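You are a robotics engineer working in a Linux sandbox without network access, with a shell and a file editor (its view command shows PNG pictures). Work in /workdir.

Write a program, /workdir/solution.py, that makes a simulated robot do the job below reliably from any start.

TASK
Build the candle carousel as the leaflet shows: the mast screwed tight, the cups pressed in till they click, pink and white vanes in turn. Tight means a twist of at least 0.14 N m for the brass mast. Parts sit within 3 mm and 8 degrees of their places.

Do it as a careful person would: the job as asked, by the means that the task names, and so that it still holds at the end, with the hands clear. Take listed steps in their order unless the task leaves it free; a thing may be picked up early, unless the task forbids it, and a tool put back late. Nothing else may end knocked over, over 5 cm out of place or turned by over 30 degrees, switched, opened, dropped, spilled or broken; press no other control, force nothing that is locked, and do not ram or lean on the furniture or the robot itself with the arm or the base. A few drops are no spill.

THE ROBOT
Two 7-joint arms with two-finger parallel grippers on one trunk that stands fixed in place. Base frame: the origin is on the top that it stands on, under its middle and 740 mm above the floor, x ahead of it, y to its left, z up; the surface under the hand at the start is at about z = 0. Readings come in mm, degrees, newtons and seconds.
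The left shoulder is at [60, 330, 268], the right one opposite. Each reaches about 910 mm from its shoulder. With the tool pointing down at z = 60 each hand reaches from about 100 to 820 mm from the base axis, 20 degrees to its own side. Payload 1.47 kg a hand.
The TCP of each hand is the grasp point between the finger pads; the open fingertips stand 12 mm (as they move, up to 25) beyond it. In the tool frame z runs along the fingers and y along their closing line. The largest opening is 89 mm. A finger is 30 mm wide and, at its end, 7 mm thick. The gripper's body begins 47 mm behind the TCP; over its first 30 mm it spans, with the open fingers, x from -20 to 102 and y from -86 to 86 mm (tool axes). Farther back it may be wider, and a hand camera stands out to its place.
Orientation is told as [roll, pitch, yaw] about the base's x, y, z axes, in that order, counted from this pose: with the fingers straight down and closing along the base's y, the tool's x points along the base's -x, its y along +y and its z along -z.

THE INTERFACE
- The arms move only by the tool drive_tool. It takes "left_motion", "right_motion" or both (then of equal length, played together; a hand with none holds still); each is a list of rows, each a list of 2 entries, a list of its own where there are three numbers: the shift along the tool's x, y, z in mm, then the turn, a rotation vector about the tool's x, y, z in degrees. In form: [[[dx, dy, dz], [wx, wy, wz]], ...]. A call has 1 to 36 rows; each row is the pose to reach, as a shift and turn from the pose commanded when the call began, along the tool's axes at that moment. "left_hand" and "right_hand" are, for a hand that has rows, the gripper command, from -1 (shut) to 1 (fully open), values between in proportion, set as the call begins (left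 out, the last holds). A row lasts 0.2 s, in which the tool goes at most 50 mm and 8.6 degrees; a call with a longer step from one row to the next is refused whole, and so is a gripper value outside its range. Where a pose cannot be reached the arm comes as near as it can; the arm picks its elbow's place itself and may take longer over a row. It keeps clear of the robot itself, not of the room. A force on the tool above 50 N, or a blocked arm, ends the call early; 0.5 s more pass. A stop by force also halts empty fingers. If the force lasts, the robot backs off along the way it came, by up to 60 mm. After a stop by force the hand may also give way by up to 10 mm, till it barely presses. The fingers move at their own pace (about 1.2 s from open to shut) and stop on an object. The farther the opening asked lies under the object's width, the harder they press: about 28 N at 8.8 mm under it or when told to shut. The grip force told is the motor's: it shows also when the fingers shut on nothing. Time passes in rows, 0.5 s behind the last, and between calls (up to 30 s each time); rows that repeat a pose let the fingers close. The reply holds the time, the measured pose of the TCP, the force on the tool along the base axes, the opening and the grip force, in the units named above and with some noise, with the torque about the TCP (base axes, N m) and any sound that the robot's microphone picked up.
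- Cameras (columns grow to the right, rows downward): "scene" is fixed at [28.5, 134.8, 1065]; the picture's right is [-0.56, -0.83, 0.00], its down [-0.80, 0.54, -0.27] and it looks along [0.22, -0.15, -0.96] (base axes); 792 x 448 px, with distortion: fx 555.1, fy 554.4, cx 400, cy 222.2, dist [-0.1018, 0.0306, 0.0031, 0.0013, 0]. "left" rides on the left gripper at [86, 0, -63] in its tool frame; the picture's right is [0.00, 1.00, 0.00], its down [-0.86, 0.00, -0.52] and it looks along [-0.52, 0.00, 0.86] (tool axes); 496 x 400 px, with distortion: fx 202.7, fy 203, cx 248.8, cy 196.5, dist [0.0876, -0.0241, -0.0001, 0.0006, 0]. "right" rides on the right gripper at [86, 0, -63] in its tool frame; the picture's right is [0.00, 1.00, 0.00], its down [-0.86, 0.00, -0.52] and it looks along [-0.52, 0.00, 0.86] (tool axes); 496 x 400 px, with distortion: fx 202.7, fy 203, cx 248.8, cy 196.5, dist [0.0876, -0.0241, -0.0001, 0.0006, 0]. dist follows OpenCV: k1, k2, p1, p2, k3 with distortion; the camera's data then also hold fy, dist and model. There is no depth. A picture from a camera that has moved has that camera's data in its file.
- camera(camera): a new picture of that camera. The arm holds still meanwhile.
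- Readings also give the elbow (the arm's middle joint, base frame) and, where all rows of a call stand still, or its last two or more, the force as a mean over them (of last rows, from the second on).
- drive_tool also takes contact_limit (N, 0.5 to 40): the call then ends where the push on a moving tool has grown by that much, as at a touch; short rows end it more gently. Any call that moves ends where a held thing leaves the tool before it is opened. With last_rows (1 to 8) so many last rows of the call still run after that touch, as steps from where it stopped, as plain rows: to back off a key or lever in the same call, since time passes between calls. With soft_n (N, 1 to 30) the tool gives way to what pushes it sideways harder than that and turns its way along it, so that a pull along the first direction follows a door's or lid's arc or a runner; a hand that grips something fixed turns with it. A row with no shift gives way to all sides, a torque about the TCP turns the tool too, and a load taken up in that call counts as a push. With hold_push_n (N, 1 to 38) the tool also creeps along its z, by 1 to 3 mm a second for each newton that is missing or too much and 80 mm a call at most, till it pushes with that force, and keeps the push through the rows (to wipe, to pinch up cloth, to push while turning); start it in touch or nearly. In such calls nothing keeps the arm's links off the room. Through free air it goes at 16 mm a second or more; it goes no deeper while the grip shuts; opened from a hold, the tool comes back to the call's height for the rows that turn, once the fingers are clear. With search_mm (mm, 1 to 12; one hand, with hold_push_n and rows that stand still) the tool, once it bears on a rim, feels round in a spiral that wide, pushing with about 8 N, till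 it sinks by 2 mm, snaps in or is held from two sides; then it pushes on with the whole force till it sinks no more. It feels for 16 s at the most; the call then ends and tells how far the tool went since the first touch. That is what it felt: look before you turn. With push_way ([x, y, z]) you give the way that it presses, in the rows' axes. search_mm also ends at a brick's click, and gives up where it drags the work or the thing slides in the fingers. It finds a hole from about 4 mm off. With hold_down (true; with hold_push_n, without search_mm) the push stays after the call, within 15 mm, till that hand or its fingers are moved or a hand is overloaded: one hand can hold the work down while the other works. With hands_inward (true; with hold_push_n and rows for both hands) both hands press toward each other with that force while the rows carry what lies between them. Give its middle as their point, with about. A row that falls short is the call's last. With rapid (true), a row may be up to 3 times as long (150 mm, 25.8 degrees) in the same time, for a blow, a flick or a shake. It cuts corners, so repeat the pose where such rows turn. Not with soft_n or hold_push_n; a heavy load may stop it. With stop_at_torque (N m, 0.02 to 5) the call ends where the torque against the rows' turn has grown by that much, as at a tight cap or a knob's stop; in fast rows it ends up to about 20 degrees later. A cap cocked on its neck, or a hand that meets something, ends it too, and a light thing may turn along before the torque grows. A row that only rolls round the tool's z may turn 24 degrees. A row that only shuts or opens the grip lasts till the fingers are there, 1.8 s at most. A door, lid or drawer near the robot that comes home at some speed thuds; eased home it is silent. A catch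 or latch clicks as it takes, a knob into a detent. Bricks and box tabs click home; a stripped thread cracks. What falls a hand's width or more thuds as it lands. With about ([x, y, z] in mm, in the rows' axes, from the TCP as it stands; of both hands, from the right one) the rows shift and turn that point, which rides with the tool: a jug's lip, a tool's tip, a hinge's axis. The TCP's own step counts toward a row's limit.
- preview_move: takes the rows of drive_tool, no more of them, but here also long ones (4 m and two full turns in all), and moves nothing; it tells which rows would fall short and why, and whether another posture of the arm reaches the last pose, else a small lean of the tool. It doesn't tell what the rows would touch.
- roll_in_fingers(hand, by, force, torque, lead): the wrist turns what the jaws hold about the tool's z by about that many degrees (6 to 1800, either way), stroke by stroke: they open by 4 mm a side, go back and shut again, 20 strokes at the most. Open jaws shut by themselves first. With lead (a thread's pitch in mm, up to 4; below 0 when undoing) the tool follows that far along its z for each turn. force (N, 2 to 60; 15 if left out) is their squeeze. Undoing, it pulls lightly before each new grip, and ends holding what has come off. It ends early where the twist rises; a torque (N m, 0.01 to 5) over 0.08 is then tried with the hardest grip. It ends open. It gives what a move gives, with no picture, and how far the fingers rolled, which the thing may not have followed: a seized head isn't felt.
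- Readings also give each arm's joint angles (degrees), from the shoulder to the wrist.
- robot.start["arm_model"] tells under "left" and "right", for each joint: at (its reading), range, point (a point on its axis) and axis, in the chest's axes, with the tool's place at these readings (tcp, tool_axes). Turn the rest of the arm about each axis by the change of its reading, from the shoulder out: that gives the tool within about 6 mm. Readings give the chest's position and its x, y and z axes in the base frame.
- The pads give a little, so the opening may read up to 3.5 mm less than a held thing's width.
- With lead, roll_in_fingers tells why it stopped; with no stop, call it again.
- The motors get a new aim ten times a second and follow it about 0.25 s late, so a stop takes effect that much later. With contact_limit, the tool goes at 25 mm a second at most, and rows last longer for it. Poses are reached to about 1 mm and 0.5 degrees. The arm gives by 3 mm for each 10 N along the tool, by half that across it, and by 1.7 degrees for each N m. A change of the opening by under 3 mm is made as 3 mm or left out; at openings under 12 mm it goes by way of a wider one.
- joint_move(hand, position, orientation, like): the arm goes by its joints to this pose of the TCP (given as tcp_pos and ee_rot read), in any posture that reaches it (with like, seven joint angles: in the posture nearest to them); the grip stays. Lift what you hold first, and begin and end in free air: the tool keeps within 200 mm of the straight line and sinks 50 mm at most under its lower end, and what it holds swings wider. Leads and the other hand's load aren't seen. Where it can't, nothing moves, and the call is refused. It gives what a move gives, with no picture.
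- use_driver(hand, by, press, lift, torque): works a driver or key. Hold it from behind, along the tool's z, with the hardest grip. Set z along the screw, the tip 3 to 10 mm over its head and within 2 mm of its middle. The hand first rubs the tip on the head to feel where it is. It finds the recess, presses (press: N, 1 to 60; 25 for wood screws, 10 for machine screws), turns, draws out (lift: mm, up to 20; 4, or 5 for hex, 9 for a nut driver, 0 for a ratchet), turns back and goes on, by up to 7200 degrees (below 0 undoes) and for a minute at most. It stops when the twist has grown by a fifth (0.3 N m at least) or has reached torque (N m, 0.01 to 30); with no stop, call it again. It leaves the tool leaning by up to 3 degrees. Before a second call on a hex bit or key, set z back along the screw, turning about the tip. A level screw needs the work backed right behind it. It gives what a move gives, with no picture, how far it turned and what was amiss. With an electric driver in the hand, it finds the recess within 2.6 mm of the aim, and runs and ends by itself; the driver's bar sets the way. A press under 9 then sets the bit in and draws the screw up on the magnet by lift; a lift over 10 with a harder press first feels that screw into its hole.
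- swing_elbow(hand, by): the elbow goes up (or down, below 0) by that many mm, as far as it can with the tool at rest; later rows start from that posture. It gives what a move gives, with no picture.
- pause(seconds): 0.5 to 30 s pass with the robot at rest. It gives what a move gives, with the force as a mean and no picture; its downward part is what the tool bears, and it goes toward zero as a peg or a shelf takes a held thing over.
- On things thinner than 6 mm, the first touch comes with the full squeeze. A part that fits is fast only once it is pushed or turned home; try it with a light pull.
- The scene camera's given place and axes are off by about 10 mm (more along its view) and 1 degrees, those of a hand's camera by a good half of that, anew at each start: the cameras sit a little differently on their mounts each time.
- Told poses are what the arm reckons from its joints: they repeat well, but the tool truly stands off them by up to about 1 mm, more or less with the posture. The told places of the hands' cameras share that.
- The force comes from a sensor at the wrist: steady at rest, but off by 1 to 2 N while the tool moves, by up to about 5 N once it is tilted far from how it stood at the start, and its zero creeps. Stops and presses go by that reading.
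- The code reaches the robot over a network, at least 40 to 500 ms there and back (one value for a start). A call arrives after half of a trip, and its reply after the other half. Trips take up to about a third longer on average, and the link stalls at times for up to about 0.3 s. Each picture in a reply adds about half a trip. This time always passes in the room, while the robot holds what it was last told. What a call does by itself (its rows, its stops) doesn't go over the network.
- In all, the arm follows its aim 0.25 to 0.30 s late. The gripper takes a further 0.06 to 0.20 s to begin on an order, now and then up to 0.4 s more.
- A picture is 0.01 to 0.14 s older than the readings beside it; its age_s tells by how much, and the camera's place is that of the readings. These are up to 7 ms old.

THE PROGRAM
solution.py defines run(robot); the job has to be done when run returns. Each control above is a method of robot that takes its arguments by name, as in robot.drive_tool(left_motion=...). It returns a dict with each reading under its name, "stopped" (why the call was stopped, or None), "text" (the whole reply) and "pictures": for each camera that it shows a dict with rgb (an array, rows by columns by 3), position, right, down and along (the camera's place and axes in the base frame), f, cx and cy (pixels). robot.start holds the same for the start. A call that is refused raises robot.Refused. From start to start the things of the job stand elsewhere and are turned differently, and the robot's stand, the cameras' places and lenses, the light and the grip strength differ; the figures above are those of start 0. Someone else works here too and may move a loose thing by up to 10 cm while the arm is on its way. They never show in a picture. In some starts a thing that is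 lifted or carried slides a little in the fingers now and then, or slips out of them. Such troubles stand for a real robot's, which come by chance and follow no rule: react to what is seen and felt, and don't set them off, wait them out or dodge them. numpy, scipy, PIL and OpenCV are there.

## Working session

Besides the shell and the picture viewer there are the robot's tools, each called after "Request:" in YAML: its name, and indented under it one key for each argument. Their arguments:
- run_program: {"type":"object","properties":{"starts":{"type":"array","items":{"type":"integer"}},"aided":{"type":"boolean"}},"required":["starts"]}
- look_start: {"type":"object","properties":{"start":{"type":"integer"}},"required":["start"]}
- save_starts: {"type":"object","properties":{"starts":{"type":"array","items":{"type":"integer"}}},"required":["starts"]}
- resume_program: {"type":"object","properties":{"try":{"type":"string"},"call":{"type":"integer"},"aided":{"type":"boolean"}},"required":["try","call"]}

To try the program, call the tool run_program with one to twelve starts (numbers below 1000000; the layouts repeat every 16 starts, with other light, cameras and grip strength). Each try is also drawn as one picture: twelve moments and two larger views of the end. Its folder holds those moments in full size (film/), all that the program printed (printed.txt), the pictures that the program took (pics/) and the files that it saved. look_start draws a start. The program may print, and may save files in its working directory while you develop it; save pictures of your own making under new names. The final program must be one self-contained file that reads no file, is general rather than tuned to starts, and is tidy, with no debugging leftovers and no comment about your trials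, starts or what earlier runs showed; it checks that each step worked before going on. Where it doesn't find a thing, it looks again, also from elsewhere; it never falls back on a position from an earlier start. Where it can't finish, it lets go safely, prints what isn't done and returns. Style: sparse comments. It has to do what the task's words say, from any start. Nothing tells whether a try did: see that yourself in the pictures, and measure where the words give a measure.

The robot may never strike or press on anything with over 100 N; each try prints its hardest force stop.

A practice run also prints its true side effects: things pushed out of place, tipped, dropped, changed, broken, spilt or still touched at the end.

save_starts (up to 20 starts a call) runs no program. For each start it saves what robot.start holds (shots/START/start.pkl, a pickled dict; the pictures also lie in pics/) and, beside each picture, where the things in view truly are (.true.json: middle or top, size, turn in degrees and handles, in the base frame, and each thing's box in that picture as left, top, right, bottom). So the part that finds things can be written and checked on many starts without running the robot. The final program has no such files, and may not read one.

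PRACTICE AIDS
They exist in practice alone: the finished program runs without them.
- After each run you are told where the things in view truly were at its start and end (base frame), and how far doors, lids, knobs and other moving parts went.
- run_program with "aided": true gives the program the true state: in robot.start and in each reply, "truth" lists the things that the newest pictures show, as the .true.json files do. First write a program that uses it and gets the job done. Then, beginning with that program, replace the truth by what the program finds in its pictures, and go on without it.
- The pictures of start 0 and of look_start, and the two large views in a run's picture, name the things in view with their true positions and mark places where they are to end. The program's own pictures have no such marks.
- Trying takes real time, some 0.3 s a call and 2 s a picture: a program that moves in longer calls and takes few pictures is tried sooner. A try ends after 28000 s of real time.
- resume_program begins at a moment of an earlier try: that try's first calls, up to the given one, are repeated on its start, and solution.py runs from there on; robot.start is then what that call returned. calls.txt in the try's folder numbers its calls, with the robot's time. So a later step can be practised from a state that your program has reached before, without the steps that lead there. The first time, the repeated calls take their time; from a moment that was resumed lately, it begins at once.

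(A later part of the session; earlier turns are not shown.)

```bash
cd /workdir && cat src/60_plan.py
```

```text
# ---------------------------------------------------------------- grasps

class Grasp:
    """A tool pose in a thing's frame; with a final one the thing can be put in its place."""

    def __init__(self, point, closing, approach, width, cost, final=False, aside=0.0, family=None):
        R = frame(approach, closing)
        self.T = pose(point - R @ [aside, 0, finger_tip(width)], R)
        self.span, self.width, self.cost, self.final, self.family = width, width, cost, final, family or self
        self.opening = max(width + 11, 14)

    def rough(self, width):
        """Marks that the thing may shift as the fingers shut, down to that width."""
        self.width = width
        return self

    def narrowed(self):
        """The same grasp with the fingers less wide open, for tight places."""
        twin = copy.copy(self)
        twin.opening, twin.cost = max(self.span + 6, 13), self.cost + 5
        return twin


# Width, height at which the fingertips cross the axis, lean from the axis, and how far off their middle they cross it.
ROUND_GRIPS = {
    "mast": [(8, 98, 0, 0), (24, 6, 48, -2), (24, 10, 40, 6)],
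    "deck": [(57.4, 5.5, 41, 10), (57.4, 5.5, 50, 11), (57.4, 9, 180, 0)],
    "cup": [(19.4, 14.3, 0, 0), (19.4, 17, 25, 8), (19.4, 18.5, 48, 9), (19.4, 20, 25, -4), (19.4, 21, 36, -9),
            (9.4, 8, 180, 0), (9.4, 4.5, 130, -8)],
    "candle": [(13, 43, 0, 0), (13, 43, 25, 0), (13, 35, 48, -7.5), (13, 28, 132, 7.5)],
    "hub": [(16, 46, 0, 0), (16, 48, 25, 7), (16, 20, 180, 0), (16, 18, 155, -7)],
}


def round_grasps(kind):
    found = []
    for rank, (width, height, lean, aside) in enumerate(ROUND_GRIPS[kind]):
        final = lean < 90 and (kind != "cup" or aside >= 0)  # a cup is pressed in by its dish
        for side in (1, -1):
            family = None
            for yaw in range(0, 360, 15 if lean < 90 else 30):
                R = rot(EZ, yaw) @ rot(EY, lean)
                cost = 4 * bool(rank) + (lean > 0 and side > 0)
                found.append(Grasp(height * EZ, side * R[:, 1], -R[:, 2], width, cost, final, -side * aside, family))
                family = found[-1].family
    return found


def lattice(*spans):
    return np.array(list(itertools.product(*(np.arange(a + 0.5, b) if b > a else [a] for a, b in spans))))


def face_grasps(normal, width, face, reaches, cost):
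    """Grasps on two faces of a vane that leave the top of its block to the other hand."""
    keep_out = np.concatenate([SHAPES[VANES[0]].points, box((-16, 16), (-18, 18), (14, 70)).surface(5)])
    found = []
    for way, reach in itertools.product(range(0, 360, 18), reaches):
        R = frame(rot(normal, way) @ np.cross(normal, EX if normal[0] == 0 else EY), normal)
        across, depth, fitting = face @ R[:, 0], face @ R[:, 2], []
        for middle in np.arange(across.min() - 11, across.max() + 11, 1.5):
            under = np.abs(across - middle) < 15
            tips = depth[under].min() + reach - 0.5
            area = (under & (depth < tips)).sum()
            point = R @ [middle, face[0] @ normal, tips]
            grasp = Grasp(point, normal, R[:, 2], width, 0)
            pts = apply(inv(grasp.T), keep_out)
            if area > 28 and all(fingers(gap)[0].distance(pts, 2).min() > 1.2 for gap in (grasp.opening, width + 3)):
                fitting.append((point, area))
        for k in {0, len(fitting) // 2, len(fitting) - 1} if fitting else ():
            point, area = fitting[k]
            found += [Grasp(point, s * normal, R[:, 2], width, cost + 100 / area, family=found[0].family if found else None) for s in (1, -1)]
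    return found


@functools.lru_cache(maxsize=None)
def vane_grasps():
    found = []
    for side, (lean, tips) in itertools.product((1, -1), ((0, 13), (0, 15.5), (-18, 13.5), (18, 14), (0, 17.5), (-30, 15), (30, 16))):
        R = rot(EY, lean)
        cost = abs(lean) / 9 + 2.5 * (side < 0) + max(tips - 15, 0) * 2
        found.append(Grasp(tips * EZ, side * EY, -R[:, 2], 12, cost, True, -side * (1.5 + 0.12 * max(lean, 0))))
    blade = apply(BLADE, lattice((22, 66), (-16, 16), (0, 0)))
    blade = blade[SHAPES[VANES[0]].distance(blade) < -0.5]
    return (found + face_grasps(EX, 12, lattice((0, 0), (-6, 6), (0, 11)), (6, 8, 10), 0)
            + face_grasps(EY, 12, lattice((-6, 6), (0, 0), (0, 11)), (7, 10), 0)
            + face_grasps(EY, 3.6, lattice((-4, 4), (0, 0), (-PEG_LENGTH, 0)), (7, 11), 1.5)
            + face_grasps(BLADE[:3, 2], 2, blade, (9, 16), 1.5))


def rim_pinches():
    """A cup's rim between the very fingertips."""
    turns = [rot(EZ, yaw) @ rot(EY, 64) for yaw in range(0, 360, 6)]
    return [Grasp(CUP_TOP * EZ, R[:, 1], -R[:, 2], 19.4, 10, aside=-2).rough(17) for R in turns]


def low_pinches(thing, heights, width):
    """Across the axis at one of these heights, with the corners of the pads just over the ground."""
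    pts, found = thing.shape.points, []
    ground = apply(thing.T, pts)[:, 2].min() + 2
    for height, yaw, pitch in itertools.product(heights, range(0, 360, 10), (-35, -20, 20, 35, 50, 62)):
        R = thing.T[:3, :3].T @ tool_down(yaw, pitch)
        point = height * EZ + 2.5 * R[:, 2]
        aside = np.sign(pitch) * min((apply(thing.T, point)[2] - ground) / math.sin(math.radians(abs(pitch))) - 15, 8)
        x, y, z = ((pts - point) @ R).T
        y = y[(np.abs(x + aside) < 15) & (z < 0)]
        if abs(aside) < 12.5 and np.ptp(y) < 2 * thing.shape.high[0] + 9:
            found.append(Grasp(point + R[:, 1] * (y.min() + y.max()) / 2, R[:, 1], R[:, 2], np.ptp(y), 12, aside=aside).rough(width))
    return found


@functools.lru_cache(maxsize=None)
def vane_pinches():
    """Across the blade or the block; the pads may roll the vane till they meet on its blade."""
    pts, found = SHAPES[VANES[0]].points, []
    for roll, lean, along in itertools.product(range(0, 360, 15), (0, -20, 20, -40, 40), (-8, 40, 52, 64)):
        closing = rot(EX, roll) @ EY
        R = frame(rot(closing, lean) @ np.cross(closing, EX), closing)
        local = (pts - apply(BLADE, along * EX)) @ R
        local, family = local[np.abs(local[:, 0]) < 15], None
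        low, high = local.min(0), local.max(0)
        for short, side in itertools.product((0, 2.5, 5, 9), (1, -1)):
            tips = high[2] - short
            sides = [local[np.abs(local[:, 1] - y) < 2, 2].min() for y in (low[1], high[1])]
            if tips > min(sides) + 1 and tips > max(sides) - 0.3 * (max(sides) - min(sides)):
                point = apply(BLADE, along * EX) + R @ [0, (low[1] + high[1]) / 2, tips]
                cost = 10 + max(max(sides) + 2 - tips, 0)
                found.append(Grasp(point, side * closing, R[:, 2], high[1] - low[1], cost, family=family).rough(2))
                family = found[-1].family
    return found


def pinches(thing):
    """Rough grasps that only serve to carry a thing out of a tight place."""
    if thing.kind == "cup":
        return rim_pinches() + low_pinches(thing, (12, 20), 9.4)
    if thing.kind == "candle":
        return low_pinches(thing, (6, 13, 22, 44, 52, 59), 13)
    return vane_pinches() if thing.kind in VANES else []


@functools.lru_cache(maxsize=None)
def grasps(kind):
    return sorted(vane_grasps() if kind in VANES else round_grasps(kind), key=lambda g: g.cost)


# How far a part goes in past the rim, how much of that may be left when it first meets its seat, its play, the push that
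# slides it over a chamfer, the push that seats it, and how far the fingers open to leave it.
Fitting = collections.namedtuple("Fitting", "entry left play coax push release")
FITTINGS = {"mast": Fitting(11, 7.4, 1.0, 6, 0, 8), "deck": Fitting(130, 10, 2.0, 5, 3, 10), "cup": Fitting(9.1, 5.4, 0.9, 10, 26, 9),
            "candle": Fitting(13.5, 6.7, 1.3, 6, 6, 9), "hub": Fitting(24, 10, 2.0, 5, 3, 12),
            **dict.fromkeys(VANES, Fitting(13.5, 6.5, 1.8, 4, 2, 4.5))}


class Plan:
    """Ways to get one thing from where it lies into one of these poses."""

    def __init__(self, arms, thing, goals):
        self.arms, self.thing, self.goals = arms, thing, goals
        self.grasps = grasps(thing.kind)
        self.best_put = functools.lru_cache(maxsize=None)(lambda arm, g: self.put(arm, g.T, g.width))
        self.suits = functools.lru_cache(maxsize=None)(self.hands_fit)

    def drags(self):
        """Shifts along the ground after which no mounted part hangs over the thing."""
        def lifts(d):
            return all(clearance(mounted, pts + d + h * EZ, 5).min() > -0.5 for h in range(14, 75, 6))
        mounted = [t for t in self.arms[0].room.things if t.host]
        pts = apply(self.thing.T, self.thing.shape.points)
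        return [] if lifts(0) else list(filter(lifts, self.slides(self.thing.centre)))

    def picks(self, arm, among):
        """Ways to take the thing; the goal of each is the drag that comes before the lift."""
        def leaves(d):
            return arm.least_slack(others, [shifted(T, d + h * EZ) for h in (0, 20, 45, 70)] + [shifted(T, d / 2)], grasp.width) > -1
        solids, others, choices = arm.scenery(), arm.scenery([self.thing]), []
        for grasp in among:
            T = self.thing.T @ grasp.T
            tilt = angle_between(T[:3, 2], -EZ)
            drags = sorted(self.drags, key=lambda d: np.dot(unit(d), T[:3, 2]))[:4] or [0 * EZ]
            for drag in itertools.islice(filter(leaves, drags), int(tilt < 66)):
                for way in (grasp, grasp.narrowed()):
                    slack = arm.least_slack(solids, [backed(T, d) for d in (0, 14, 32, 60)], way.opening)
                    if slack > -1:
                        choices.append(Choice(way.cost + (tilt / 30) ** 2 + max(5 - slack, 0) * 0.6 + 6 * (slack < 0), T, way, drag))
                    if slack > 0:
                        break
        return list(itertools.islice(arm.reachable(choices, others, lambda T: backed(T, 60), lambda T: shifted(backed(T, 60), 80 * EZ)), 40))

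    def put(self, arm, grip, width, need=-0.5):
        """The best way to put the thing in its place when it is held so."""
        fitting, choices = FITTINGS[self.thing.kind], []
        solids = arm.scenery([self.thing])
        waiting = [t for t in arm.room.loose(*VANES) if t is not self.thing and self.thing.kind in VANES]
        for goal in self.goals:
            T = goal @ grip
            way = [T, backed(T, 20), backed(T, 50)] + [shifted(T, h * EZ) for h in np.arange(20, fitting.entry + 45, 25)]
            slack = arm.least_slack(solids, way, width + fitting.release)
            if slack > need:
                shade = sum(4 * ramp(norm((apply(goal, 45 * EX) - t.centre)[:2]), 130, 50) for t in waiting)
                choices.append(Choice(max(6 - slack, 0) * 0.4 + shade, T, goal=goal))
        return next(arm.reachable(choices, solids, lambda T: backed(T, 60), lambda T: shifted(T, (fitting.entry + 60) * EZ)), None)

    def hands_fit(self, giver, first, second):
        """Whether the other hand can come in for the second grasp, and the giver leave the first."""
        taker = giver.partner
        for out, back in ((0, 0), (0, 25), (25, 0), (0, 60), (60, 0), (0, 110), (110, 0)):
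            solids = giver.hand_solids(backed(first.T, out), first.opening if out else first.width)
            pts, need = taker.cloud(round(second.width if out else second.opening))
            if (clearance(solids, apply(backed(second.T, back), pts), 12) < 1.6 * need + 1).any():
                return False
        return True

    def onward(self, arm, grasp, twice=True):
        """The cost of going on from this grasp, and the other hand's grasp if the thing has to be passed."""
        put = grasp.final and self.best_put(arm, grasp.family)
        if put:
            return put.cost, None
        for final in (True, False) if twice and self.thing.kind in VANES else (True,):
            usable = arm.partner if final else arm
            if any(self.best_put(usable, g.family) for g in self.grasps if g.final):
                for second in self.grasps:
                    if second.final == final and (not final or self.best_put(usable, second.family)) and self.suits(arm, grasp, second):
                        cost = self.onward(arm.partner, second, False)[0]
                        if cost < math.inf:
                            return cost + 6 + second.cost, second
        return math.inf, None

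    def best_pick(self, shun=()):
        best = Choice(math.inf, None)
        for among in ([g for g in self.grasps if g.cost < 4], [g for g in self.grasps if g.cost >= 4]):
            picks = [c for arm in self.arms for c in self.picks(arm, among)] if best.cost > 9 else []
            for pick in sorted(picks, key=lambda c: c.cost):
                cost = pick.cost + 5 * shun.count((pick.arm, pick.grasp.family))
                exits = (pick.arm.can_leave(T, pick.posture) for T in (backed(pick.tool, 60), shifted(pick.tool, pick.goal + 70 * EZ)))
                if cost + 6 * (not pick.grasp.final) < best.cost - 1 and all(exits):
                    best = min(best, pick._replace(cost=cost + min(self.onward(pick.arm, pick.grasp)[0], 30)), key=lambda c: c.cost)
        return best if best.arm else None

    def best_pinch(self, shun=()):
        picks = [c for arm in self.arms for c in self.picks(arm, pinches(self.thing))]
        picks.sort(key=lambda c: c.cost + 5 * shun.count((c.arm, c.grasp.family)))
        return next((c for c in picks if c.arm.can_leave(backed(c.tool, 60), c.posture)), None)

    def slides(self, spot):
        """Shifts that take the thing along the table, the one that leaves most room around that spot first."""
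        room, others = self.arms[0].room, self.arms[0].obstacles([self.thing], [arm.column for arm in self.arms])
        pts = apply(self.thing.T, self.thing.shape.points) + 2 * EZ
        funnel = spot + np.concatenate([ring(r, z) for r, z in ((14, -5), (28, -5), (40, 15), (60, 70), (100, 110), (35, 190), (75, 190))])
        least = min(room.clearance(others, pts, 5).min(), 1) - 1.5
        shifts = [size * heading(a) for size in (30, 55) for a in range(0, 360, 20)]
        shifts = [d for d in shifts if all(room.clearance(others, pts + s * d, 5).min() > least for s in np.arange(1, 9) / 8)]
        return sorted(shifts, key=lambda d: ramp(room.clearance(others, funnel + d, 5), 4, 0).sum())

    def best_slide(self, tried=()):
        """Where the shut fingertips touch down, behind the thing or else on it; the goal is their stroke."""
        thing, hand = self.thing, self.arms[0]
        body = apply(thing.T, thing.shape.pieces[0].vertices if thing.kind in VANES else thing.shape.points)
        spot = np.append(body.mean(0)[:2], body[:, 2].max())
        edges = [(0, x) for x in (0, -10, 10)] + [(s * pitch, s * 15) for pitch in (20, 40, 58) for s in (1, -1)]
        poses = [pose(spot, tool_down(yaw, pitch)) @ pose([-x, 0, -finger_tip(0)]) for pitch, x in edges for yaw in range(0, 360, 24)]
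        shifts = [d for d in self.slides(spot) if all(angle_between(d, stroke) > 25 for stroke in tried)][:12]
        for behind, shift in itertools.product((True, False), shifts):
            leads = [-back * unit(shift) + (level - spot[2]) * EZ for level in (0, TRAY_TOP, BASE_TOP) if level < spot[2] - 5
                     for back in (19, 26, 34, 44, 56, 78)] if behind else [0 * EZ]
            strokes = []
            for T in poses:
                free = (d for d in leads if hand.least_slack([thing], [backed(shifted(T, d + 3 * EZ), k) for k in (0, 15)], 0) > behind)
                strokes += [(shifted(T, d), shift - d * [0.6, 0.6, 0]) for d in itertools.islice(free, 1)]
            choice = self.best_stroke(strokes)
            if choice:
                return choice
        return None

    def best_stroke(self, strokes):
        choices = []
        for arm in self.arms:
            others, found = arm.scenery([self.thing]), []
            for T, stroke in strokes:
                way = [shifted(T, s * stroke + 2.5 * EZ) for s in np.linspace(0, 1, 6)]
                slack = arm.least_slack(others, way + [backed(way[k], d) for k in (0, -1) for d in (25, 60)], 0)
                if slack > 0 and arm.slack(others + [self.thing], shifted(T, -4 * EZ), 0) < -2:
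                    found.append(Choice((angle_between(T[:3, 2], -EZ) / 25) ** 2 + norm(stroke) / 15 - 2 * min(slack, 1.4), T, goal=stroke))
            choices += itertools.islice(arm.reachable(found, others, lambda T: backed(T, 80)), 6)
        choices.sort(key=lambda c: c.cost)
        return next((c for c in choices if c.arm.can_leave(backed(c.tool, 60), c.posture)), None)

    def meeting(self, giver, second):
        """Where both hands can meet in the air: the giver's choice, and the taker's at a distance."""
        taker, ways = giver.partner, (giver.grip[:3, 2], second.T[:3, 2])
        between = frame(ways[0] - ways[1], ways[0] + ways[1] + 0.01 * giver.grip[:3, 0])
        poses = [pose(place, frame(heading(yaw - 90 * giver.side), -EZ) @ rot(EZ, roll) @ between.T)
                 for place in ([430, 0, 400], [370, 70, 440], [370, -70, 440]) for yaw in (0, -30, 30) for roll in (0, -35, 35, -70, 70)]
        found = []
        for arm, grip in ((giver, giver.grip), (taker, second.T)):
            solids = arm.obstacles([self.thing], [])
            choices = [Choice(0, T @ grip, goal=k) for k, T in enumerate(poses)]
            found.append({c.goal: c for c in reversed(list(arm.reachable(choices, solids, lambda T: backed(T, 110))))})
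        for k in sorted(found[0].keys() & found[1].keys(), key=lambda k: found[0][k].cost + found[1][k].cost):
            give, take = found[0][k], found[1][k]
            around = giver.obstacles([self.thing], taker.solids(take.tool, second.opening, take.posture))
            if giver.slack(around, give.tool, giver.gap, give.posture) > 0 and taker.slack(taker.obstacles([self.thing], []), take.tool, OPEN) > 10:
                return give, take
        raise Trouble("the hands find no place to meet")
```

```bash
cd /workdir && sed -n 1,320p src/70_build.py
```

```text
# ---------------------------------------------------------------- building

OFFSETS = np.stack(np.meshgrid(*[np.arange(-6, 6.1, 0.25)] * 2, [0.0], indexing="ij"), -1)[:, :, 0]
PATIENCE = 7
ORDER = ("mast", "deck", "cup", "candle", "hub")
THREAD = 1150  # the mast turns by more than this on its way down


def in_place(kind, off):
    """Whether a part that is this far off its seat counts as seated."""
    turn = apart(off, pose())[1] if kind in VANES else angle_between(off[:3, 2], EZ)
    return norm(off[:2, 3]) < 4 and abs(off[2, 3]) < (4 if kind in ("deck", "hub") else 6) and turn < 12


class Builder:
    def __init__(self, robot):
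        self.link, self.room = Link(robot), Room()
        self.arms = [Arm(self.link, self.room, hand) for hand in HANDS]
        self.arms[0].partner, self.arms[1].partner = self.arms[::-1]
        self.surveys, self.rolled, self.shun, self.strokes, self.latest = 0, 0, [], [], None
        self.tight = self.reviewed = False

    # ---- knowing where things are

    def only(self, kind):
        things = self.room.of_kind(kind)
        if not things:
            self.room.stale = True
            raise Trouble(f"the {kind} is not found")
        return things[0]

    def nearest_arm(self, point):
        return min(self.arms, key=lambda arm: abs(norm((point - arm.chain.shoulder)[:2]) - 330))

    def survey(self):
        """Looks over the whole table and finds all that is not yet mounted."""
        room, views = self.room, []
        for arm in self.arms:
            arm.partner.park()
            arm.set_gap(OPEN)
            for T in arm.lookouts(self.surveys):
                with contextlib.suppress(Trouble):
                    arm.travel(T)
                    views.append(arm.look())
        if not self.surveys:
            self.calibrate(views)
        room.things = [t for t in room.things if t.host or t.kind == "base"]
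        self.follow(views, 2000)
        if self.surveys and room.of_kind("base"):
            self.adopt(views)
        doubtful = []
        for kind, count in COUNTS.items():
            missing = count - len(room.of_kind(kind))
            found = find(kind, views, room.things, missing) if missing else []
            sure = [t for t in found[:missing] if t.quality > SURE + 0.08]
            room.things += sure
            doubtful += found[len(sure):][:3 * (missing - len(sure))]
        self.surveys += 1
        posts = [np.zeros(3)] + [arm.chain.shoulder for arm in self.arms]
        room.map_clutter(views, posts)
        for guess in doubtful:
            if len(room.of_kind(guess.kind)) < COUNTS[guess.kind] and not guess.shape.flat:
                close = self.nearest_arm(guess.centre).inspect(guess.centre, 3)
                thing = seek(guess.kind, close or views, guess.centre, room.things)
                if thing.quality > SURE and not any(thing.clashes(t) for t in room.things):
                    room.things.append(thing)
                    room.map_clutter(views, posts)
        room.stale = False

    def calibrate(self, views):
        """Finds how the cameras sit on the hands, from the base and the trays."""
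        things = []
        for kind in FLAT:
            things += find(kind, views, things, 1)[:1]
        for reaches in ((9, 6, 4, 3), (4, 3, 2)):
            fit(things, views, STANDING, reaches=reaches, eyes=[arm.eye for arm in self.arms])
            things = [t for t in things if t.quality > SURE]

    def adopt(self, views):
        """Counts a part as mounted if it is seen in a seat that was taken to be free; only its click tells of a cup."""
        for kind in ("mast", "deck", "candle", "hub") + VANES:
            for host, seat in self.seats(kind) if kind in ORDER or self.mounted("hub") else ():
                tries = [Thing(kind, host.T @ seat @ pose(R=rot(EZ, turn))) for turn in range(0, SHAPES[kind].period % 360 or 1, 15)]
                thing = max(tries, key=lambda t: self.sighting(t, views))
                if self.sighting(thing, views) > SURE - 0.08:
                    thing.host, thing.seat = host, inv(host.T) @ thing.T
                    self.room.things.append(thing)

    def refit(self, thing, views):
        seen = Thing(thing.kind, thing.T)
        settle(seen, best_views(views, thing.centre), [t for t in self.room.things if t is not thing])
        return seen

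    def sighting(self, thing, views):
        """How well a part is seen where it is taken to sit; 0 if it is seen off that place."""
        seen = self.refit(thing, views)
        return seen.quality * in_place(thing.kind, inv(thing.T) @ seen.T)

    def presence(self, thing, views):
        """Above 0 if a part shows in its seat, below 0 if the seat shows without it."""
        votes = [evidence(thing, [view], self.room.things) for view in views] + [0]
        return 1 if max(votes) > 0.35 or self.sighting(thing, views) > 0.25 else min(votes) + max(votes)

    def track(self, thing, views, within=0):
        """Finds a thing again, with all that it carries; tells whether it was found."""
        others, carried = [t for t in self.room.things if t is not thing], self.room.carried_by(thing)
        close, period = best_views(views, thing.centre) or views, thing.shape.period or 360
        marked = thing.kind in ("base", "hub") and sum(t.kind == "cup" for t in carried) < COUNTS["cup"]
        if thing.kind == "hub" and thing.host:
            tries = rotor_fits(thing, carried, [view.behind([t for t in others if t not in carried], thing) for view in close])
        else:
            tries = [Thing(thing.kind, thing.T @ pose(R=rot(EZ, k * period / 5))) for k in ((0, -1, 1, -2, 2) if marked else (0,))]
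            for trial in tries:
                settle(trial, close, others, (9, 5, 3, 2), STANDING if thing.host else FREE)
        best = max(tries, key=lambda t: t.quality + 0.02 * (t is tries[0]))
        if best.quality < SURE + 0.1 * (not thing.shape.flat) and within:
            found = find(thing.kind, views, [t for t in others if t.host is None], 1, thing.centre, within)
            best = max([best] + found, key=lambda t: t.quality)
        if best.quality < SURE - 0.1:
            return False
        close, moved = best_views(views, best.centre, 3), norm(best.centre - thing.centre) > 4
        if thing.kind == "base" and not marked and (within or moved):
            period = 5
        turns = sorted((best.T @ pose(R=rot(EZ, turn)) for turn in range(0, 360, period)), key=lambda T: apart(T, thing.T)[1])

        def doubt(T):
            parts = [Thing(t.kind, T @ inv(thing.T) @ t.T) for t in carried]
            around = parts + [t for t in others if t not in carried]
            shown = sum(evidence(t, close, around) for t in parts if t.kind not in ("mast", "deck", "hub"))
            return min(apart(T, thing.T)[1], 30) / (200 if moved else 50) - shown
        if thing.kind == "base" and not moved:
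            turns = [T for T in turns if apart(T, thing.T)[1] < 46]
        self.room.move(thing, min(turns, key=doubt) if len(turns) > 1 else turns[0])
        thing.quality = best.quality
        return True

    def follow(self, views, within):
        """Finds the base again, and the hub that turns freely on it."""
        for thing in self.room.of_kind("base") + [t for t in self.room.of_kind("hub") if t.host]:
            if views:
                self.track(thing, views, within * (thing.host is None))

    def study_grip(self, arm, view, way=-EZ):
        """Sees how far the load has slid along that way between the pads."""
        thing, closing = arm.held, arm.tool[:3, 1]
        axes = frame(way - closing * np.dot(closing, way) + 0.01 * arm.tool[:3, 2], closing)
        slide, swivel = (FIXED, 0.3, 4, FIXED, FIXED, FIXED), (1, 0.3, 3, FIXED, 5, FIXED)
        best = max(0.2, support(thing.in_hand(), [view]) - 0.03)
        stay, as_taken = [np.zeros(3)], (arm.tool @ inv(arm.grasp.T) - thing.T)[:3, 3]
        slid = [s * axes[:, 2] for s in (-6, 6, 12, 18, 24, 30)] + [as_taken]
        for starts, loose in ((stay, slide), (slid, slide), (stay * (thing.kind not in ("cup", "candle")), swivel)):
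            trials = [thing.in_hand(start) for start in starts]
            for trial in trials:
                fit([trial], [view], loose, axes, reaches=(7, 4, 2.5, 2))
            for trial in sorted(trials, key=lambda t: t.quality)[-1:]:
                if trial.quality > best:
                    thing.T, best = trial.T, trial.quality
            best = max(0.35, support(thing.in_hand(), [view]) + 0.12)
        arm.grip = inv(thing.T) @ arm.tool

    # ---- where things belong

    def seats(self, kind):
        """The free seats for a part of this kind: the thing that has each, and the pose in its frame."""
        host = self.only("hub" if kind in VANES else "base")
        if kind in VANES:
            seats = [(host, pose(SLOT_RADIUS * heading(a) + HUB_FACE * EZ, rot(EZ, a))) for a in range(0, 360, 60)]
            for vane in self.room.carried_by(host):
                seats = [(h, s) for h, s in seats if round(apart(s, vane.seat)[1] / 60) % 2 == (vane.kind != kind)]
        elif kind == "candle":
            seats = [(cup, pose(CUP_FLOOR * EZ)) for cup in self.room.of_kind("cup") if cup.host]
        elif kind == "cup":
            seats = [(host, pose(HOLE_RADIUS * heading(a) + (BASE_TOP - CUP_STEM) * EZ)) for a in (0, 90, 180, 270)]
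        else:
            seats = [(host, pose(EZ * (BASE_TOP + {"mast": 0, "deck": BOSS_TOP, "hub": MAST_TOP - HUB_BORE}[kind])))]
        return [(h, s) for h, s in seats if not any(t.host is h and apart(s, t.seat)[0] < 5 for t in self.room.of_kind(kind))]

    def plan(self, thing):
        seats = self.seats(thing.kind)
        turns = [0] if thing.kind in VANES else range(0, 360, 15 if len(seats) == 1 else 30)
        return Plan(self.arms, thing, [levelled(h.T @ s) @ pose(R=rot(EZ, turn)) for h, s in seats for turn in turns])

    def on_top(self, thing):
        """Whether it can be lifted without another loose part."""
        others = [t for t in self.room.loose(*ROUND, *VANES) if t is not thing]
        pts = apply(thing.T, thing.shape.points)
        return all(clearance(others, pts + h * EZ, 5).min() > 0 for h in (6, 9, 12, 16, 20, 25, 30))

    # ---- taking

    def fetch(self, kinds):
        """Picks up a part of one of these kinds: the colours in turn, and first what the rotor would come to cover."""
        middle = self.only("base").centre
        things = self.room.loose(*[k for k in kinds if self.mounted(k) < COUNTS[k]])
        things.sort(key=lambda t: (not self.on_top(t), t.kind == self.latest, norm((t.centre - middle)[:2])))
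        for thing, slides in [(t, 0) for t in things] + [(t, 3) for t in things]:
            pick, views = self.prepare(thing, slides)
            if pick:
                self.shun.append((pick.arm, pick.grasp.family))
                self.take(thing, pick, views)
                return pick.arm
        self.room.stale = True
        raise Trouble(f"no {kinds[0]} is found where it can be taken")

    def prepare(self, thing, slides):
        """Chooses a grasp from close views; a thing that offers none is slid into the open so many times at most."""
        def choose():
            plan = self.plan(thing)
            return plan.best_pick(self.shun) or slides and (plan.best_pinch(self.shun) or plan.best_slide(self.strokes[-4:]))
        choice = choose()
        if choice:
            views = self.close_views(choice.arm, thing)
            self.confirm(thing, views, 25)
            for slid in range(slides + 1):
                choice = choose()
                if choice and choice.grasp:
                    return choice, views
                if not choice or slid == slides:
                    break
                views = self.slide(thing, choice)
        self.strokes = self.strokes[-4:][not choice:]
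        return None, []

    def close_views(self, arm, thing):
        arm.set_gap(OPEN)
        return arm.inspect(thing.centre) or arm.partner.inspect(thing.centre)

    def slide(self, thing, choice):
        arm = choice.arm
        arm.partner.park()
        arm.set_gap(0)
        self.strokes.append(choice.goal)
        arm.travel(backed(shifted(choice.tool, 6 * EZ), 50), choice)
        self.room.stale = True
        if arm.move(shifted(choice.tool, 6 * EZ), 5, contact_limit=4) or not arm.shift(-20 * EZ, 1.5, contact_limit=2):
            raise Trouble(f"the fingertips did not touch down by the {thing.kind}")
        way = arm.tool[:3, :3].T @ choice.goal
        arm.drive([STILL] * 4 + [[(way * k / 25).tolist(), [0, 0, 0]] for k in range(1, 26)],
                  hold_push_n=2, push_way=(-arm.tool[2, :3]).tolist(), contact_limit=8)
        arm.shift(6 * EZ, 3)
        arm.withdraw(50, 10)
        thing.T = shifted(thing.T, choice.goal / 2)
        views = self.close_views(arm, thing)
        if not (views and self.track(thing, views, 90)):
            raise Trouble(f"the {thing.kind} is not found after sliding it")
        self.room.stale = False
        return views

    def confirm(self, thing, views, within=0):
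        before = thing.centre
        if not (views and self.track(thing, views, within)) or norm(thing.centre - before) > 12:
            self.room.stale = True
            raise Trouble(f"the {thing.kind} is not where it was")

    def take(self, thing, pick, views):
        arm, grasp = pick.arm, pick.grasp
        arm.partner.park()
        arm.set_gap(grasp.opening)
        arm.travel(backed(pick.tool, 60), pick)
        view = arm.look()
        self.confirm(thing, [view] + views)
        if misfit(thing, [view.behind(self.room.things, thing)]) > 0.6:
            self.room.stale = True
            raise Trouble(f"the {thing.kind} has been moved")
        goal = thing.T @ grasp.T
        self.room.stale = True
        arm.steer(backed(goal, 30), goal[:3, 2])
        if arm.move(goal, 5, contact_limit=4) and apart(arm.tool, goal)[0] > 3:
            raise Trouble(f"the fingers met something beside the {thing.kind}")
        self.close(arm, thing, grasp)
        if pick.goal.any():
            arm.shift(pick.goal + 2 * EZ, 3, contact_limit=6)
        arm.shift(25 * EZ, 5)
        arm.shift(45 * EZ, 15)
        self.room.stale = False
        self.study_grip(arm, arm.look())

    def close(self, arm, thing, grasp):
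        """Shuts the fingers; the pads square the thing up and centre it."""
        arm.drive([STILL] * 3, 0)
        if not grasp.width - min(3.5, 0.6 * grasp.width) < arm.gap < grasp.span + 3:
            raise Trouble(f"the fingers did not close on the {thing.kind}")
        off = inv(thing.T @ grasp.T) @ arm.tool
        arm.held, arm.grasp = thing, grasp
        arm.grip = grasp.T @ pose(off[:3, 3] * [1, 0, 1], rot(EY, rotvec(off[:3, :3])[1]))
        thing.T = arm.tool @ inv(arm.grip)

    def pass_over(self, giver, plan, second):
        taker, thing = giver.partner, giver.held
        give, take = plan.meeting(giver, second)
        taker.park()
        giver.travel(give.tool, give)
        self.study_grip(giver, giver.look())
        taker.set_gap(second.opening)
        taker.travel(backed(thing.T @ second.T, 110), take)
        taker.move(backed(thing.T @ second.T, 50), 20)
        seen = thing.in_hand()
        fit([seen], [giver.look(), taker.look()], reaches=(8, 5, 3, 2))
        if seen.quality > 0.3 and apart(seen.T, thing.T)[0] < 8:
            thing.T, giver.grip = seen.T, inv(seen.T) @ giver.tool
        goal = thing.T @ second.T
        taker.steer(backed(goal, 25), goal[:3, 2])
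        if taker.move(goal, 5, contact_limit=4) and apart(taker.tool, goal)[0] > 3:
            raise Trouble("the hands touched")
        self.close(taker, thing, second)
        giver.held = None
        giver.set_gap(giver.grasp.opening)
        giver.withdraw(40, 8)
        giver.withdraw(70, 25)
        view = taker.look()
        self.study_grip(taker, view, -view.camera[:3, 1])
        giver.park()
        return taker

    # ---- putting

    def put(self, arm, choice):
        thing, fitting = arm.held, FITTINGS[arm.held.kind]
```

```bash
cd /workdir && sed -n 321,640p src/70_build.py
```

```text
        host, seat = min(self.seats(thing.kind), key=lambda pair: apart(pair[0].T @ pair[1], choice.goal)[0])
        seat = seat @ pose(R=rot(EZ, bearing(choice.goal[:3, 0]) - bearing((host.T @ seat)[:3, 0])))
        arm.partner.park()
        arm.travel(shifted(choice.tool, (fitting.entry + 45) * EZ), choice)
        self.link.clicked = False
        self.insert(arm, host, seat)
        self.drive_home(arm)
        arm.held = None
        thing.T, thing.host, thing.seat = host.T @ seat, host, seat
        arm.set_gap(arm.grasp.width + fitting.release)
        if thing.kind == "mast" and arm.grasp.width == 8:
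            arm.steer(shifted(thing.T @ arm.grasp.T, 4 * EZ), np.zeros(3))
            self.run_down(arm)
        arm.withdraw(20, 5)
        arm.withdraw(30, 15)
        if thing.kind != "cup":
            self.check(arm, thing)

    def insert(self, arm, host, seat):
        """Tries the likeliest spot for the hole; each miss rules that spot out."""
        thing, fitting = arm.held, FITTINGS[arm.held.kind]
        tip, spread = thing.shape.low[2] * EZ, OFFSETS ** 2 @ [1, 2.5 if thing.kind in VANES else 1, 0]
        prior = np.exp(-spread / 1.6) + 0.05 * np.exp(-spread / 10)
        odds, views, way, unloaded = prior, [], -EZ, arm.push
        for attempt in range(-1, 6):
            views.append(arm.look())
            self.study_grip(arm, views[-1], way)
            self.locate(arm, host, views)
            goal = levelled(host.T @ seat)
            spot = OFFSETS.reshape(-1, 3)[ndimage.gaussian_filter(odds, 2.5 * fitting.play).argmax()]
            if attempt < 0:
                arm.move(goal @ pose((fitting.entry + 20) * EZ) @ arm.grip, 12, contact_limit=5)
                continue
            touched = arm.steer(goal @ pose(spot + (fitting.entry + 4) * EZ) @ arm.grip, -EZ, 4)
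            if not touched and self.sink(arm, goal[2, 3], thing.kind in VANES or attempt > 0):
                return
            miss = apply(inv(goal) @ thing.T, tip) - OFFSETS
            odds = odds * (1 - 0.92 * np.exp(-((miss[..., :2] / fitting.play) ** 4).sum(2)))
            early, way = thing.T[2, 3] - goal[2, 3] - fitting.entry, -EZ
            if early > 2.5 or thing.kind in VANES and -fitting.left < early < -2.5:
                thing.T, odds, way = shifted(thing.T, -early * EZ), prior, np.cross(EZ, arm.tool[:3, 1])
                arm.grip = inv(thing.T) @ arm.tool
            low = arm.tool
            arm.shift((goal[2, 3] + fitting.entry + 18 - thing.T[2, 3]) * EZ, 4)
            if arm.push < unloaded - 2:  # it was in after all, and lifts the base
                arm.move(low, 2, contact_limit=5)
                return
            views.clear()
        self.recover(let_go=True)
        raise Trouble(f"the {thing.kind} does not go in")

    def sink(self, arm, level, feel):
        """Lowers the load till it touches, and may feel round on the rim; tells whether it went in."""
        thing, fitting = arm.held, FITTINGS[arm.held.kind]
        for _ in range(8):
            left = thing.T[2, 3] - level
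            if 35 < left < fitting.entry - 20:
                arm.shift((20 - left) * EZ, 5, contact_limit=6)
            elif arm.shift(-min(left + 7, 36) * EZ, 1.5, contact_limit=3):
                left = thing.T[2, 3] - level
                if left < fitting.left:
                    return True
                on_rim = feel and -(2.5 if thing.kind in VANES else 5) < left - fitting.entry < 2.5
                arm.press(fitting.coax, 4, **{"search_mm": 3} if on_rim else {})
                if thing.T[2, 3] - level > left - 2.5:
                    break
            elif left < 29:
                break
        return False

    def drive_home(self, arm):
        kind = arm.held.kind
        push = FITTINGS[kind].push
        if push:
            arm.press(push)
            if kind == "cup" and not self.link.clicked:
                arm.press(push + 9, 8)
            arm.ease()
            if kind == "cup" and not self.link.clicked:
                raise Trouble("the cup does not click")

    def locate(self, arm, host, views):
        """Finds the thing that has the seat in these views; else looks for it from higher up and breaks off."""
        before = host.T
        if self.track(host, views) and np.dot(apart(before, host.T), [1, 0.4]) < 10:
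            return
        arm.get_clear()
        self.follow(arm.inspect(self.only("base").centre, 3, 380), 170)
        raise Trouble("the carousel is not where it was")

    def check(self, arm, thing):
        """Looks whether a part is in its seat, in doubt from more sides; gives the views."""
        arm.set_gap(max(arm.gap, 30))
        for count, distance, within, need in ((2, 190, 0, 0.5), (4, 240, 170, -0.3)):
            views = arm.inspect(thing.centre, count, distance)
            self.follow(views, within)
            if self.presence(thing, views) > need:
                return views
        for part in [thing] + self.room.carried_by(thing):
            part.host = None
        self.room.stale = True
        raise Trouble(f"the {thing.kind} is not seen in its place")

    def review(self):
        """A last look at all the parts that only rest in their seats."""
        base = self.only("base")
        arm = self.nearest_arm(base.centre)
        views = arm.inspect(base.centre + 100 * EZ, 3, 260)
        self.follow(views, 170)
        for thing in self.room.of_kind("hub", "candle", *VANES):
            if self.presence(thing, views) < -0.3:
                self.check(arm, thing)
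        self.reviewed = True

    def lay_down(self, arm):
        """Sets the load on a free spot of the mat; a round part is stood up if it can be."""
        thing, room = arm.held, self.room
        arm.partner.park()
        solids, cells = arm.obstacles(), GRID[::8, ::8][room.mat[::8, ::8]]
        free = np.minimum(clearance(solids, cells, 64), room.SPREADS[(room.tops[tuple(cell_of(cells).T)][:, 1:] == 0).sum(1)])
        posts = np.minimum(clearance(room.trunk + [a.column for a in self.arms], cells, 150), 150)
        spots = cells[np.argsort(np.linalg.norm(cells - [330, 0, 0], axis=1) - 8 * free - 4 * posts)[:6]]
        turns = [tool_down(0, pitch) @ arm.grip[:3, :3].T for pitch in (0, -25, 25, -45)] + [np.eye(3)] * (thing.kind in ROUND)
        choices = []
        for spot, R, yaw in itertools.product(spots, turns, range(0, 360, 45)):
            T = pose(spot, rot(EZ, yaw) @ R) @ pose(-thing.shape.centre)
            T = shifted(T, -apply(T, thing.shape.points)[:, 2].min() * EZ)
            if arm.slack(solids, T @ arm.grip, arm.grasp.opening) > 0:
                fall = 0 if thing.kind in ROUND and T[2, 2] > 0.999 else apply(T, thing.shape.centre)[2]
                choices.append(Choice(fall / 3 + norm(spot - spots[0]) / 100, T @ arm.grip))
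        for choice in itertools.islice(arm.reachable(choices, solids, lambda T: shifted(T, 100 * EZ)), 0, 12, 3):
            with contextlib.suppress(Trouble):
                arm.travel(shifted(choice.tool, 50 * EZ), choice)
                break
        else:
            raise Trouble(f"there is no room to lay the {thing.kind} down")
        self.set_down(arm)

    def set_down(self, arm):
        """Lowers the load onto what lies under it, and lets go."""
        if arm.held:
            arm.shift(-(apply(arm.held.T, arm.held.shape.points)[:, 2].min() + 4) * EZ, 3, contact_limit=3)
        arm.held, self.room.stale = None, True
        arm.set_gap(arm.grasp.opening + 6)
        arm.withdraw(60, 10)

    # ---- the mast

    def run_down(self, arm):
        """Spins the mast down its thread with the fingertips."""
        for _ in range(7):
            reply = arm.act("roll_in_fingers", hand=arm.hand, by=1800, force=16, torque=0.05, lead=1.0)
            arm.aim, rolled = arm.tool, abs(reply["fingers rolled"])
            self.rolled += rolled
            if reply["stopped"] and (self.rolled > THREAD or rolled < 20):
                break

    def reach_mast(self, grips, opening):
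        """Brings a hand round the mounted mast in one of these grips."""
        mast, choices = self.only("mast"), []
        for arm in self.arms:
            solids, found = arm.scenery(), []
            for grip in grips:
                T, turned_on = mast.T @ grip, mast.T @ pose(R=rot(EZ, -30)) @ grip
                slack = arm.least_slack(solids, [T, turned_on, backed(T, 30), backed(T, 60), backed(turned_on, 60)], opening)
                if slack > 0:
                    found.append(Choice(max(6 - slack, 0), T, goal=inv(pose(mast.T[:3, 3])) @ T))
            choices += itertools.islice(arm.reachable(found, solids, lambda T: backed(T, 90)), 1)
        if not choices:
            raise Trouble("no hand gets at the mast")
        choice = min(choices, key=lambda c: c.cost)
        arm = choice.arm
        arm.partner.park()
        arm.set_gap(opening)
        arm.travel(backed(choice.tool, 75), choice)
        self.locate(arm, mast.host, [arm.look()])
        goal = pose(mast.T[:3, 3]) @ choice.goal
        arm.steer(backed(goal, 50), goal[:3, 2])
        if arm.move(goal, 5, contact_limit=5):
            raise Trouble("the fingers met the mast")
        return arm, goal

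    def twist(self):
        """Takes the mast by its wide foot and turns it; tells whether the twist is there."""
        centre = np.array([-2.0, 0, 13])
        turns = [tool_down(yaw, -38) for yaw in range(0, 360, 15)]
        arm, goal = self.reach_mast([pose(25 * EZ - R @ centre, R) for R in turns], 40)
        for _ in range(6):
            arm.move(goal, 5, contact_limit=5)
            arm.drive([STILL] * 3, 0)
            if abs(arm.gap - 24) > 3:
                raise Trouble("the fingers did not close on the foot of the mast")
            down = -arm.tool[2, :3]
            arm.press(10)
            reply = arm.drive([[[0, 0, 0], (down * a).tolist()] for a in range(1, 31)], hold_push_n=10, push_way=down.tolist(),
                              about=centre.tolist(), stop_at_torque=0.22)
            arm.ease()
            arm.set_gap(40)
            tight = "torque grew" in (reply["stopped"] or "")
            if tight:
                break
        arm.withdraw(75, 15)
        return arm, tight

    def tighten(self):
        mast = self.only("mast")
        if self.rolled < THREAD:
            arm, _ = self.reach_mast([g.T for g in grasps("mast") if g.width == 8], 24)
            self.run_down(arm)
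            arm.withdraw(60, 10)
        arm, tight = self.twist()
        self.rolled = 0
        if not tight:
            raise Trouble("the mast is not tight yet")
        if self.refit(mast, self.check(arm, mast)).T[2, 3] > mast.T[2, 3] + 2.4:
            raise Trouble("the mast is not down on the base")
        self.tight = True

    # ---- the whole job

    def mount(self, *kinds):
        arm = next((a for a in self.arms if a.held), None) or self.fetch(kinds)
        for _ in range(3 * (arm.grasp.span == arm.grasp.width)):
            plan = self.plan(arm.held)
            choice = arm.grasp.final and plan.put(arm, arm.grip, arm.grasp.width, -2.5)
            if choice:
                self.put(arm, choice)
                self.shun, self.strokes, self.latest = [], [], plan.thing.kind
                return
            present = copy.copy(arm.grasp)
            present.T, present.final = arm.grip, False
            second = plan.onward(arm, present)[1]
            if second is None:
                break
            arm = self.pass_over(arm, plan, second)
        kind = arm.held.kind
        self.lay_down(arm)
        raise Trouble(f"the {kind} has to be taken afresh")

    def mounted(self, kind):
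        return sum(t.host is not None for t in self.room.of_kind(kind))

    def steps_left(self):
        """The leaflet's steps that are still to do, in their order."""
        steps = [(f"mount a {kind}", functools.partial(self.mount, kind))
                 for kind in ORDER for _ in range(COUNTS[kind] - self.mounted(kind))]
        if not self.tight:
            steps.insert(1 - self.mounted("mast"), ("tighten the mast", self.tighten))
        steps += [(f"mount a {kind}", functools.partial(self.mount, *VANES)) for kind in VANES for _ in range(COUNTS[kind] - self.mounted(kind))]
        return steps + [("look the carousel over", self.review)] * (not self.reviewed)

    def step(self):
        if self.room.stale and not any(arm.held for arm in self.arms):
            self.survey()
        if self.steps_left():
            self.steps_left()[0][1]()

    def recover(self, let_go):
        """Gets the hands away from the work, and lays a load down if told to."""
        for arm in sorted(self.arms, key=lambda arm: arm.held is not None):
            with contextlib.suppress(Trouble):
                arm.get_clear()
                if arm.held and let_go:
                    self.lay_down(arm)
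        self.room.stale |= let_go

    def rise(self):
        for arm in self.arms:
            arm.move(raised(arm.tool, 380))

    def build(self):
        self.rise()
        setbacks = collections.Counter()
        while self.steps_left() and max(setbacks.values(), default=0) < PATIENCE:
            stage = len(self.steps_left())
            try:
                self.step()
            except Trouble as trouble:
                print(f"Setback: {trouble}.")
                setbacks[stage] += 1
                self.recover(let_go=setbacks[stage] % 3 == 0)
        self.recover(let_go=True)
        for arm in self.arms:
            with contextlib.suppress(Trouble):
                if arm.held:
                    self.set_down(arm)
                arm.park()
        left = [name for name, _ in self.steps_left()]
        print("Not done: " + ", ".join(left) + "." if left else "The carousel is built.")


def run(robot):
    Builder(robot).build()
```

```bash
cd /workdir && cp -r src src_055 && awk 'length>130{print FILENAME":"FNR": "length": "$0}' src/*.py; grep -n "on_plane" *.py | head; grep -n "View(" *.py src/*.py | head -20; cat ed.py
```

```text
src/20_shapes.py:126: 131:     "base": Shape([turned([(79.5, 2), (79.5, 20.3), (78, BASE_TOP)], "wood", sides=72), turned([(3, BASE_TOP), (3, 33)], sides=8)],
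src/20_shapes.py:145: 131:                        + [box((-13.7, 122), (y - 8.5, y + 8.5), (TRAY_TOP, RAIL_TOP), "wood") for y in (90.3, -16.4)], spacing=20),
src/50_arm.py:236: 141:                 self.act("joint_move", hand=self.hand, position=self.aim[:3, 3].tolist(), orientation=angles.tolist(), like=posture.tolist())
src/60_plan.py:73: 142:             found += [Grasp(point, s * normal, R[:, 2], width, cost + 100 / area, family=found[0].family if found else None) for s in (1, -1)]
src/60_plan.py:80: 134:     for side, (lean, tips) in itertools.product((1, -1), ((0, 13), (0, 15.5), (-18, 13.5), (18, 14), (0, 17.5), (-30, 15), (30, 16))):
src/60_plan.py:109: 133:             found.append(Grasp(point + R[:, 1] * (y.min() + y.max()) / 2, R[:, 1], R[:, 2], np.ptp(y), 12, aside=aside).rough(width))
src/60_plan.py:151: 134: FITTINGS = {"mast": Fitting(11, 7.4, 1.0, 6, 0, 8), "deck": Fitting(130, 10, 2.0, 5, 3, 10), "cup": Fitting(9.1, 5.4, 0.9, 10, 26, 9),
src/60_plan.py:177: 133:             return arm.least_slack(others, [shifted(T, d + h * EZ) for h in (0, 20, 45, 70)] + [shifted(T, d / 2)], grasp.width) > -1
src/60_plan.py:187: 133:                         choices.append(Choice(way.cost + (tilt / 30) ** 2 + max(5 - slack, 0) * 0.6 + 6 * (slack < 0), T, way, drag))
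src/60_plan.py:190: 141:         return list(itertools.islice(arm.reachable(choices, others, lambda T: backed(T, 60), lambda T: shifted(backed(T, 60), 80 * EZ)), 40))
src/60_plan.py:204: 131:         return next(arm.reachable(choices, solids, lambda T: backed(T, 60), lambda T: shifted(T, (fitting.entry + 60) * EZ)), None)
src/60_plan.py:225: 136:                     if second.final == final and (not final or self.best_put(usable, second.family)) and self.suits(arm, grasp, second):
src/60_plan.py:237: 135:                 exits = (pick.arm.can_leave(T, pick.posture) for T in (backed(pick.tool, 60), shifted(pick.tool, pick.goal + 70 * EZ)))
src/60_plan.py:239: 132:                     best = min(best, pick._replace(cost=cost + min(self.onward(pick.arm, pick.grasp)[0], 30)), key=lambda c: c.cost)
src/60_plan.py:251: 139:         funnel = spot + np.concatenate([ring(r, z) for r, z in ((14, -5), (28, -5), (40, 15), (60, 70), (100, 110), (35, 190), (75, 190))])
src/60_plan.py:263: 134:         poses = [pose(spot, tool_down(yaw, pitch)) @ pose([-x, 0, -finger_tip(0)]) for pitch, x in edges for yaw in range(0, 360, 24)]
src/60_plan.py:270: 136:                 free = (d for d in leads if hand.least_slack([thing], [backed(shifted(T, d + 3 * EZ), k) for k in (0, 15)], 0) > behind)
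src/60_plan.py:285: 140:                     found.append(Choice((angle_between(T[:3, 2], -EZ) / 25) ** 2 + norm(stroke) / 15 - 2 * min(slack, 1.4), T, goal=stroke))
src/60_plan.py:295: 137:                  for place in ([430, 0, 400], [370, 70, 440], [370, -70, 440]) for yaw in (0, -30, 30) for roll in (0, -35, 35, -70, 70)]
src/60_plan.py:304: 148:             if giver.slack(around, give.tool, giver.gap, give.posture) > 0 and taker.slack(taker.obstacles([self.thing], []), take.tool, OPEN) > 10:
src/70_build.py:85: 133:                 tries = [Thing(kind, host.T @ seat @ pose(R=rot(EZ, turn))) for turn in range(0, SHAPES[kind].period % 360 or 1, 15)]
src/70_build.py:114: 131:             tries = [Thing(thing.kind, thing.T @ pose(R=rot(EZ, k * period / 5))) for k in ((0, -1, 1, -2, 2) if marked else (0,))]
src/70_build.py:569: 145:         steps += [(f"mount a {kind}", functools.partial(self.mount, *VANES)) for kind in VANES for _ in range(COUNTS[kind] - self.mounted(kind))]
solution.py:535:    def on_plane(self, uv, z):
cal.py:11:    for h in HANDS: fit([],[View(st['pictures'][h],eyes[h],tcp_of(st,h),88.8)],reaches=(30,30,15,8,4,2),eyes=[eyes[h]])
off.py:19:                v=View({**r['pictures'][h],'rgb':cv2.imread(f)[...,::-1]},eyes[h],tcp_of(now,h),now[h+'_finger_gap']); v.hand=h; v.now=now; v.call=k; v.truth=r.get('truth'); out[k]=v
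solution.py:1051:        view = View(link.now["pictures"][hand], self.eye, self.tool, self.gap)
solution.py:1089:        return View(self.link.call("camera", camera=self.hand)["pictures"][self.hand], self.eye, self.tool, self.gap)
t2.py:18:        e=d[1][h]; keep=e.fix; e.fix=np.eye(4); v=View(d[0]['pictures'][h],e,tcp_of(d[0],h),88.8)
t3.py:3:fit([],[View(st['pictures']['left'],eyes['left'],tcp_of(st,'left'),88.8)],reaches=(30,30,15,8,4,2),eyes=[eyes['left']])
t3.py:4:fit([],[View(st['pictures']['right'],eyes['right'],tcp_of(st,'right'),88.8)],reaches=(30,30,15,8,4,2),eyes=[eyes['right']])
t3.py:5:cam=inv(tcp_of(st,'right'))@View(st['pictures']['right'],eyes['right']).camera
t35.py:7:        fit([],[View(L['start']['pictures'][h],e,tcp_of(L['start'],h),88.8)],reaches=(30,30,15,8,4,2),eyes=[e])
src/50_arm.py:49:        view = View(link.now["pictures"][hand], self.eye, self.tool, self.gap)
src/50_arm.py:87:        return View(self.link.call("camera", camera=self.hand)["pictures"][self.hand], self.eye, self.tool, self.gap)
def sub(p,a,b,n=1):
    import glob
    p=glob.glob('/workdir/src/%s*'%p)[0] if len(p)==2 else p
    s=open(p).read(); assert s.count(a)>=1,(p,a); open(p,'w').write(s.replace(a,b) if n==0 else s.replace(a,b,n))
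```

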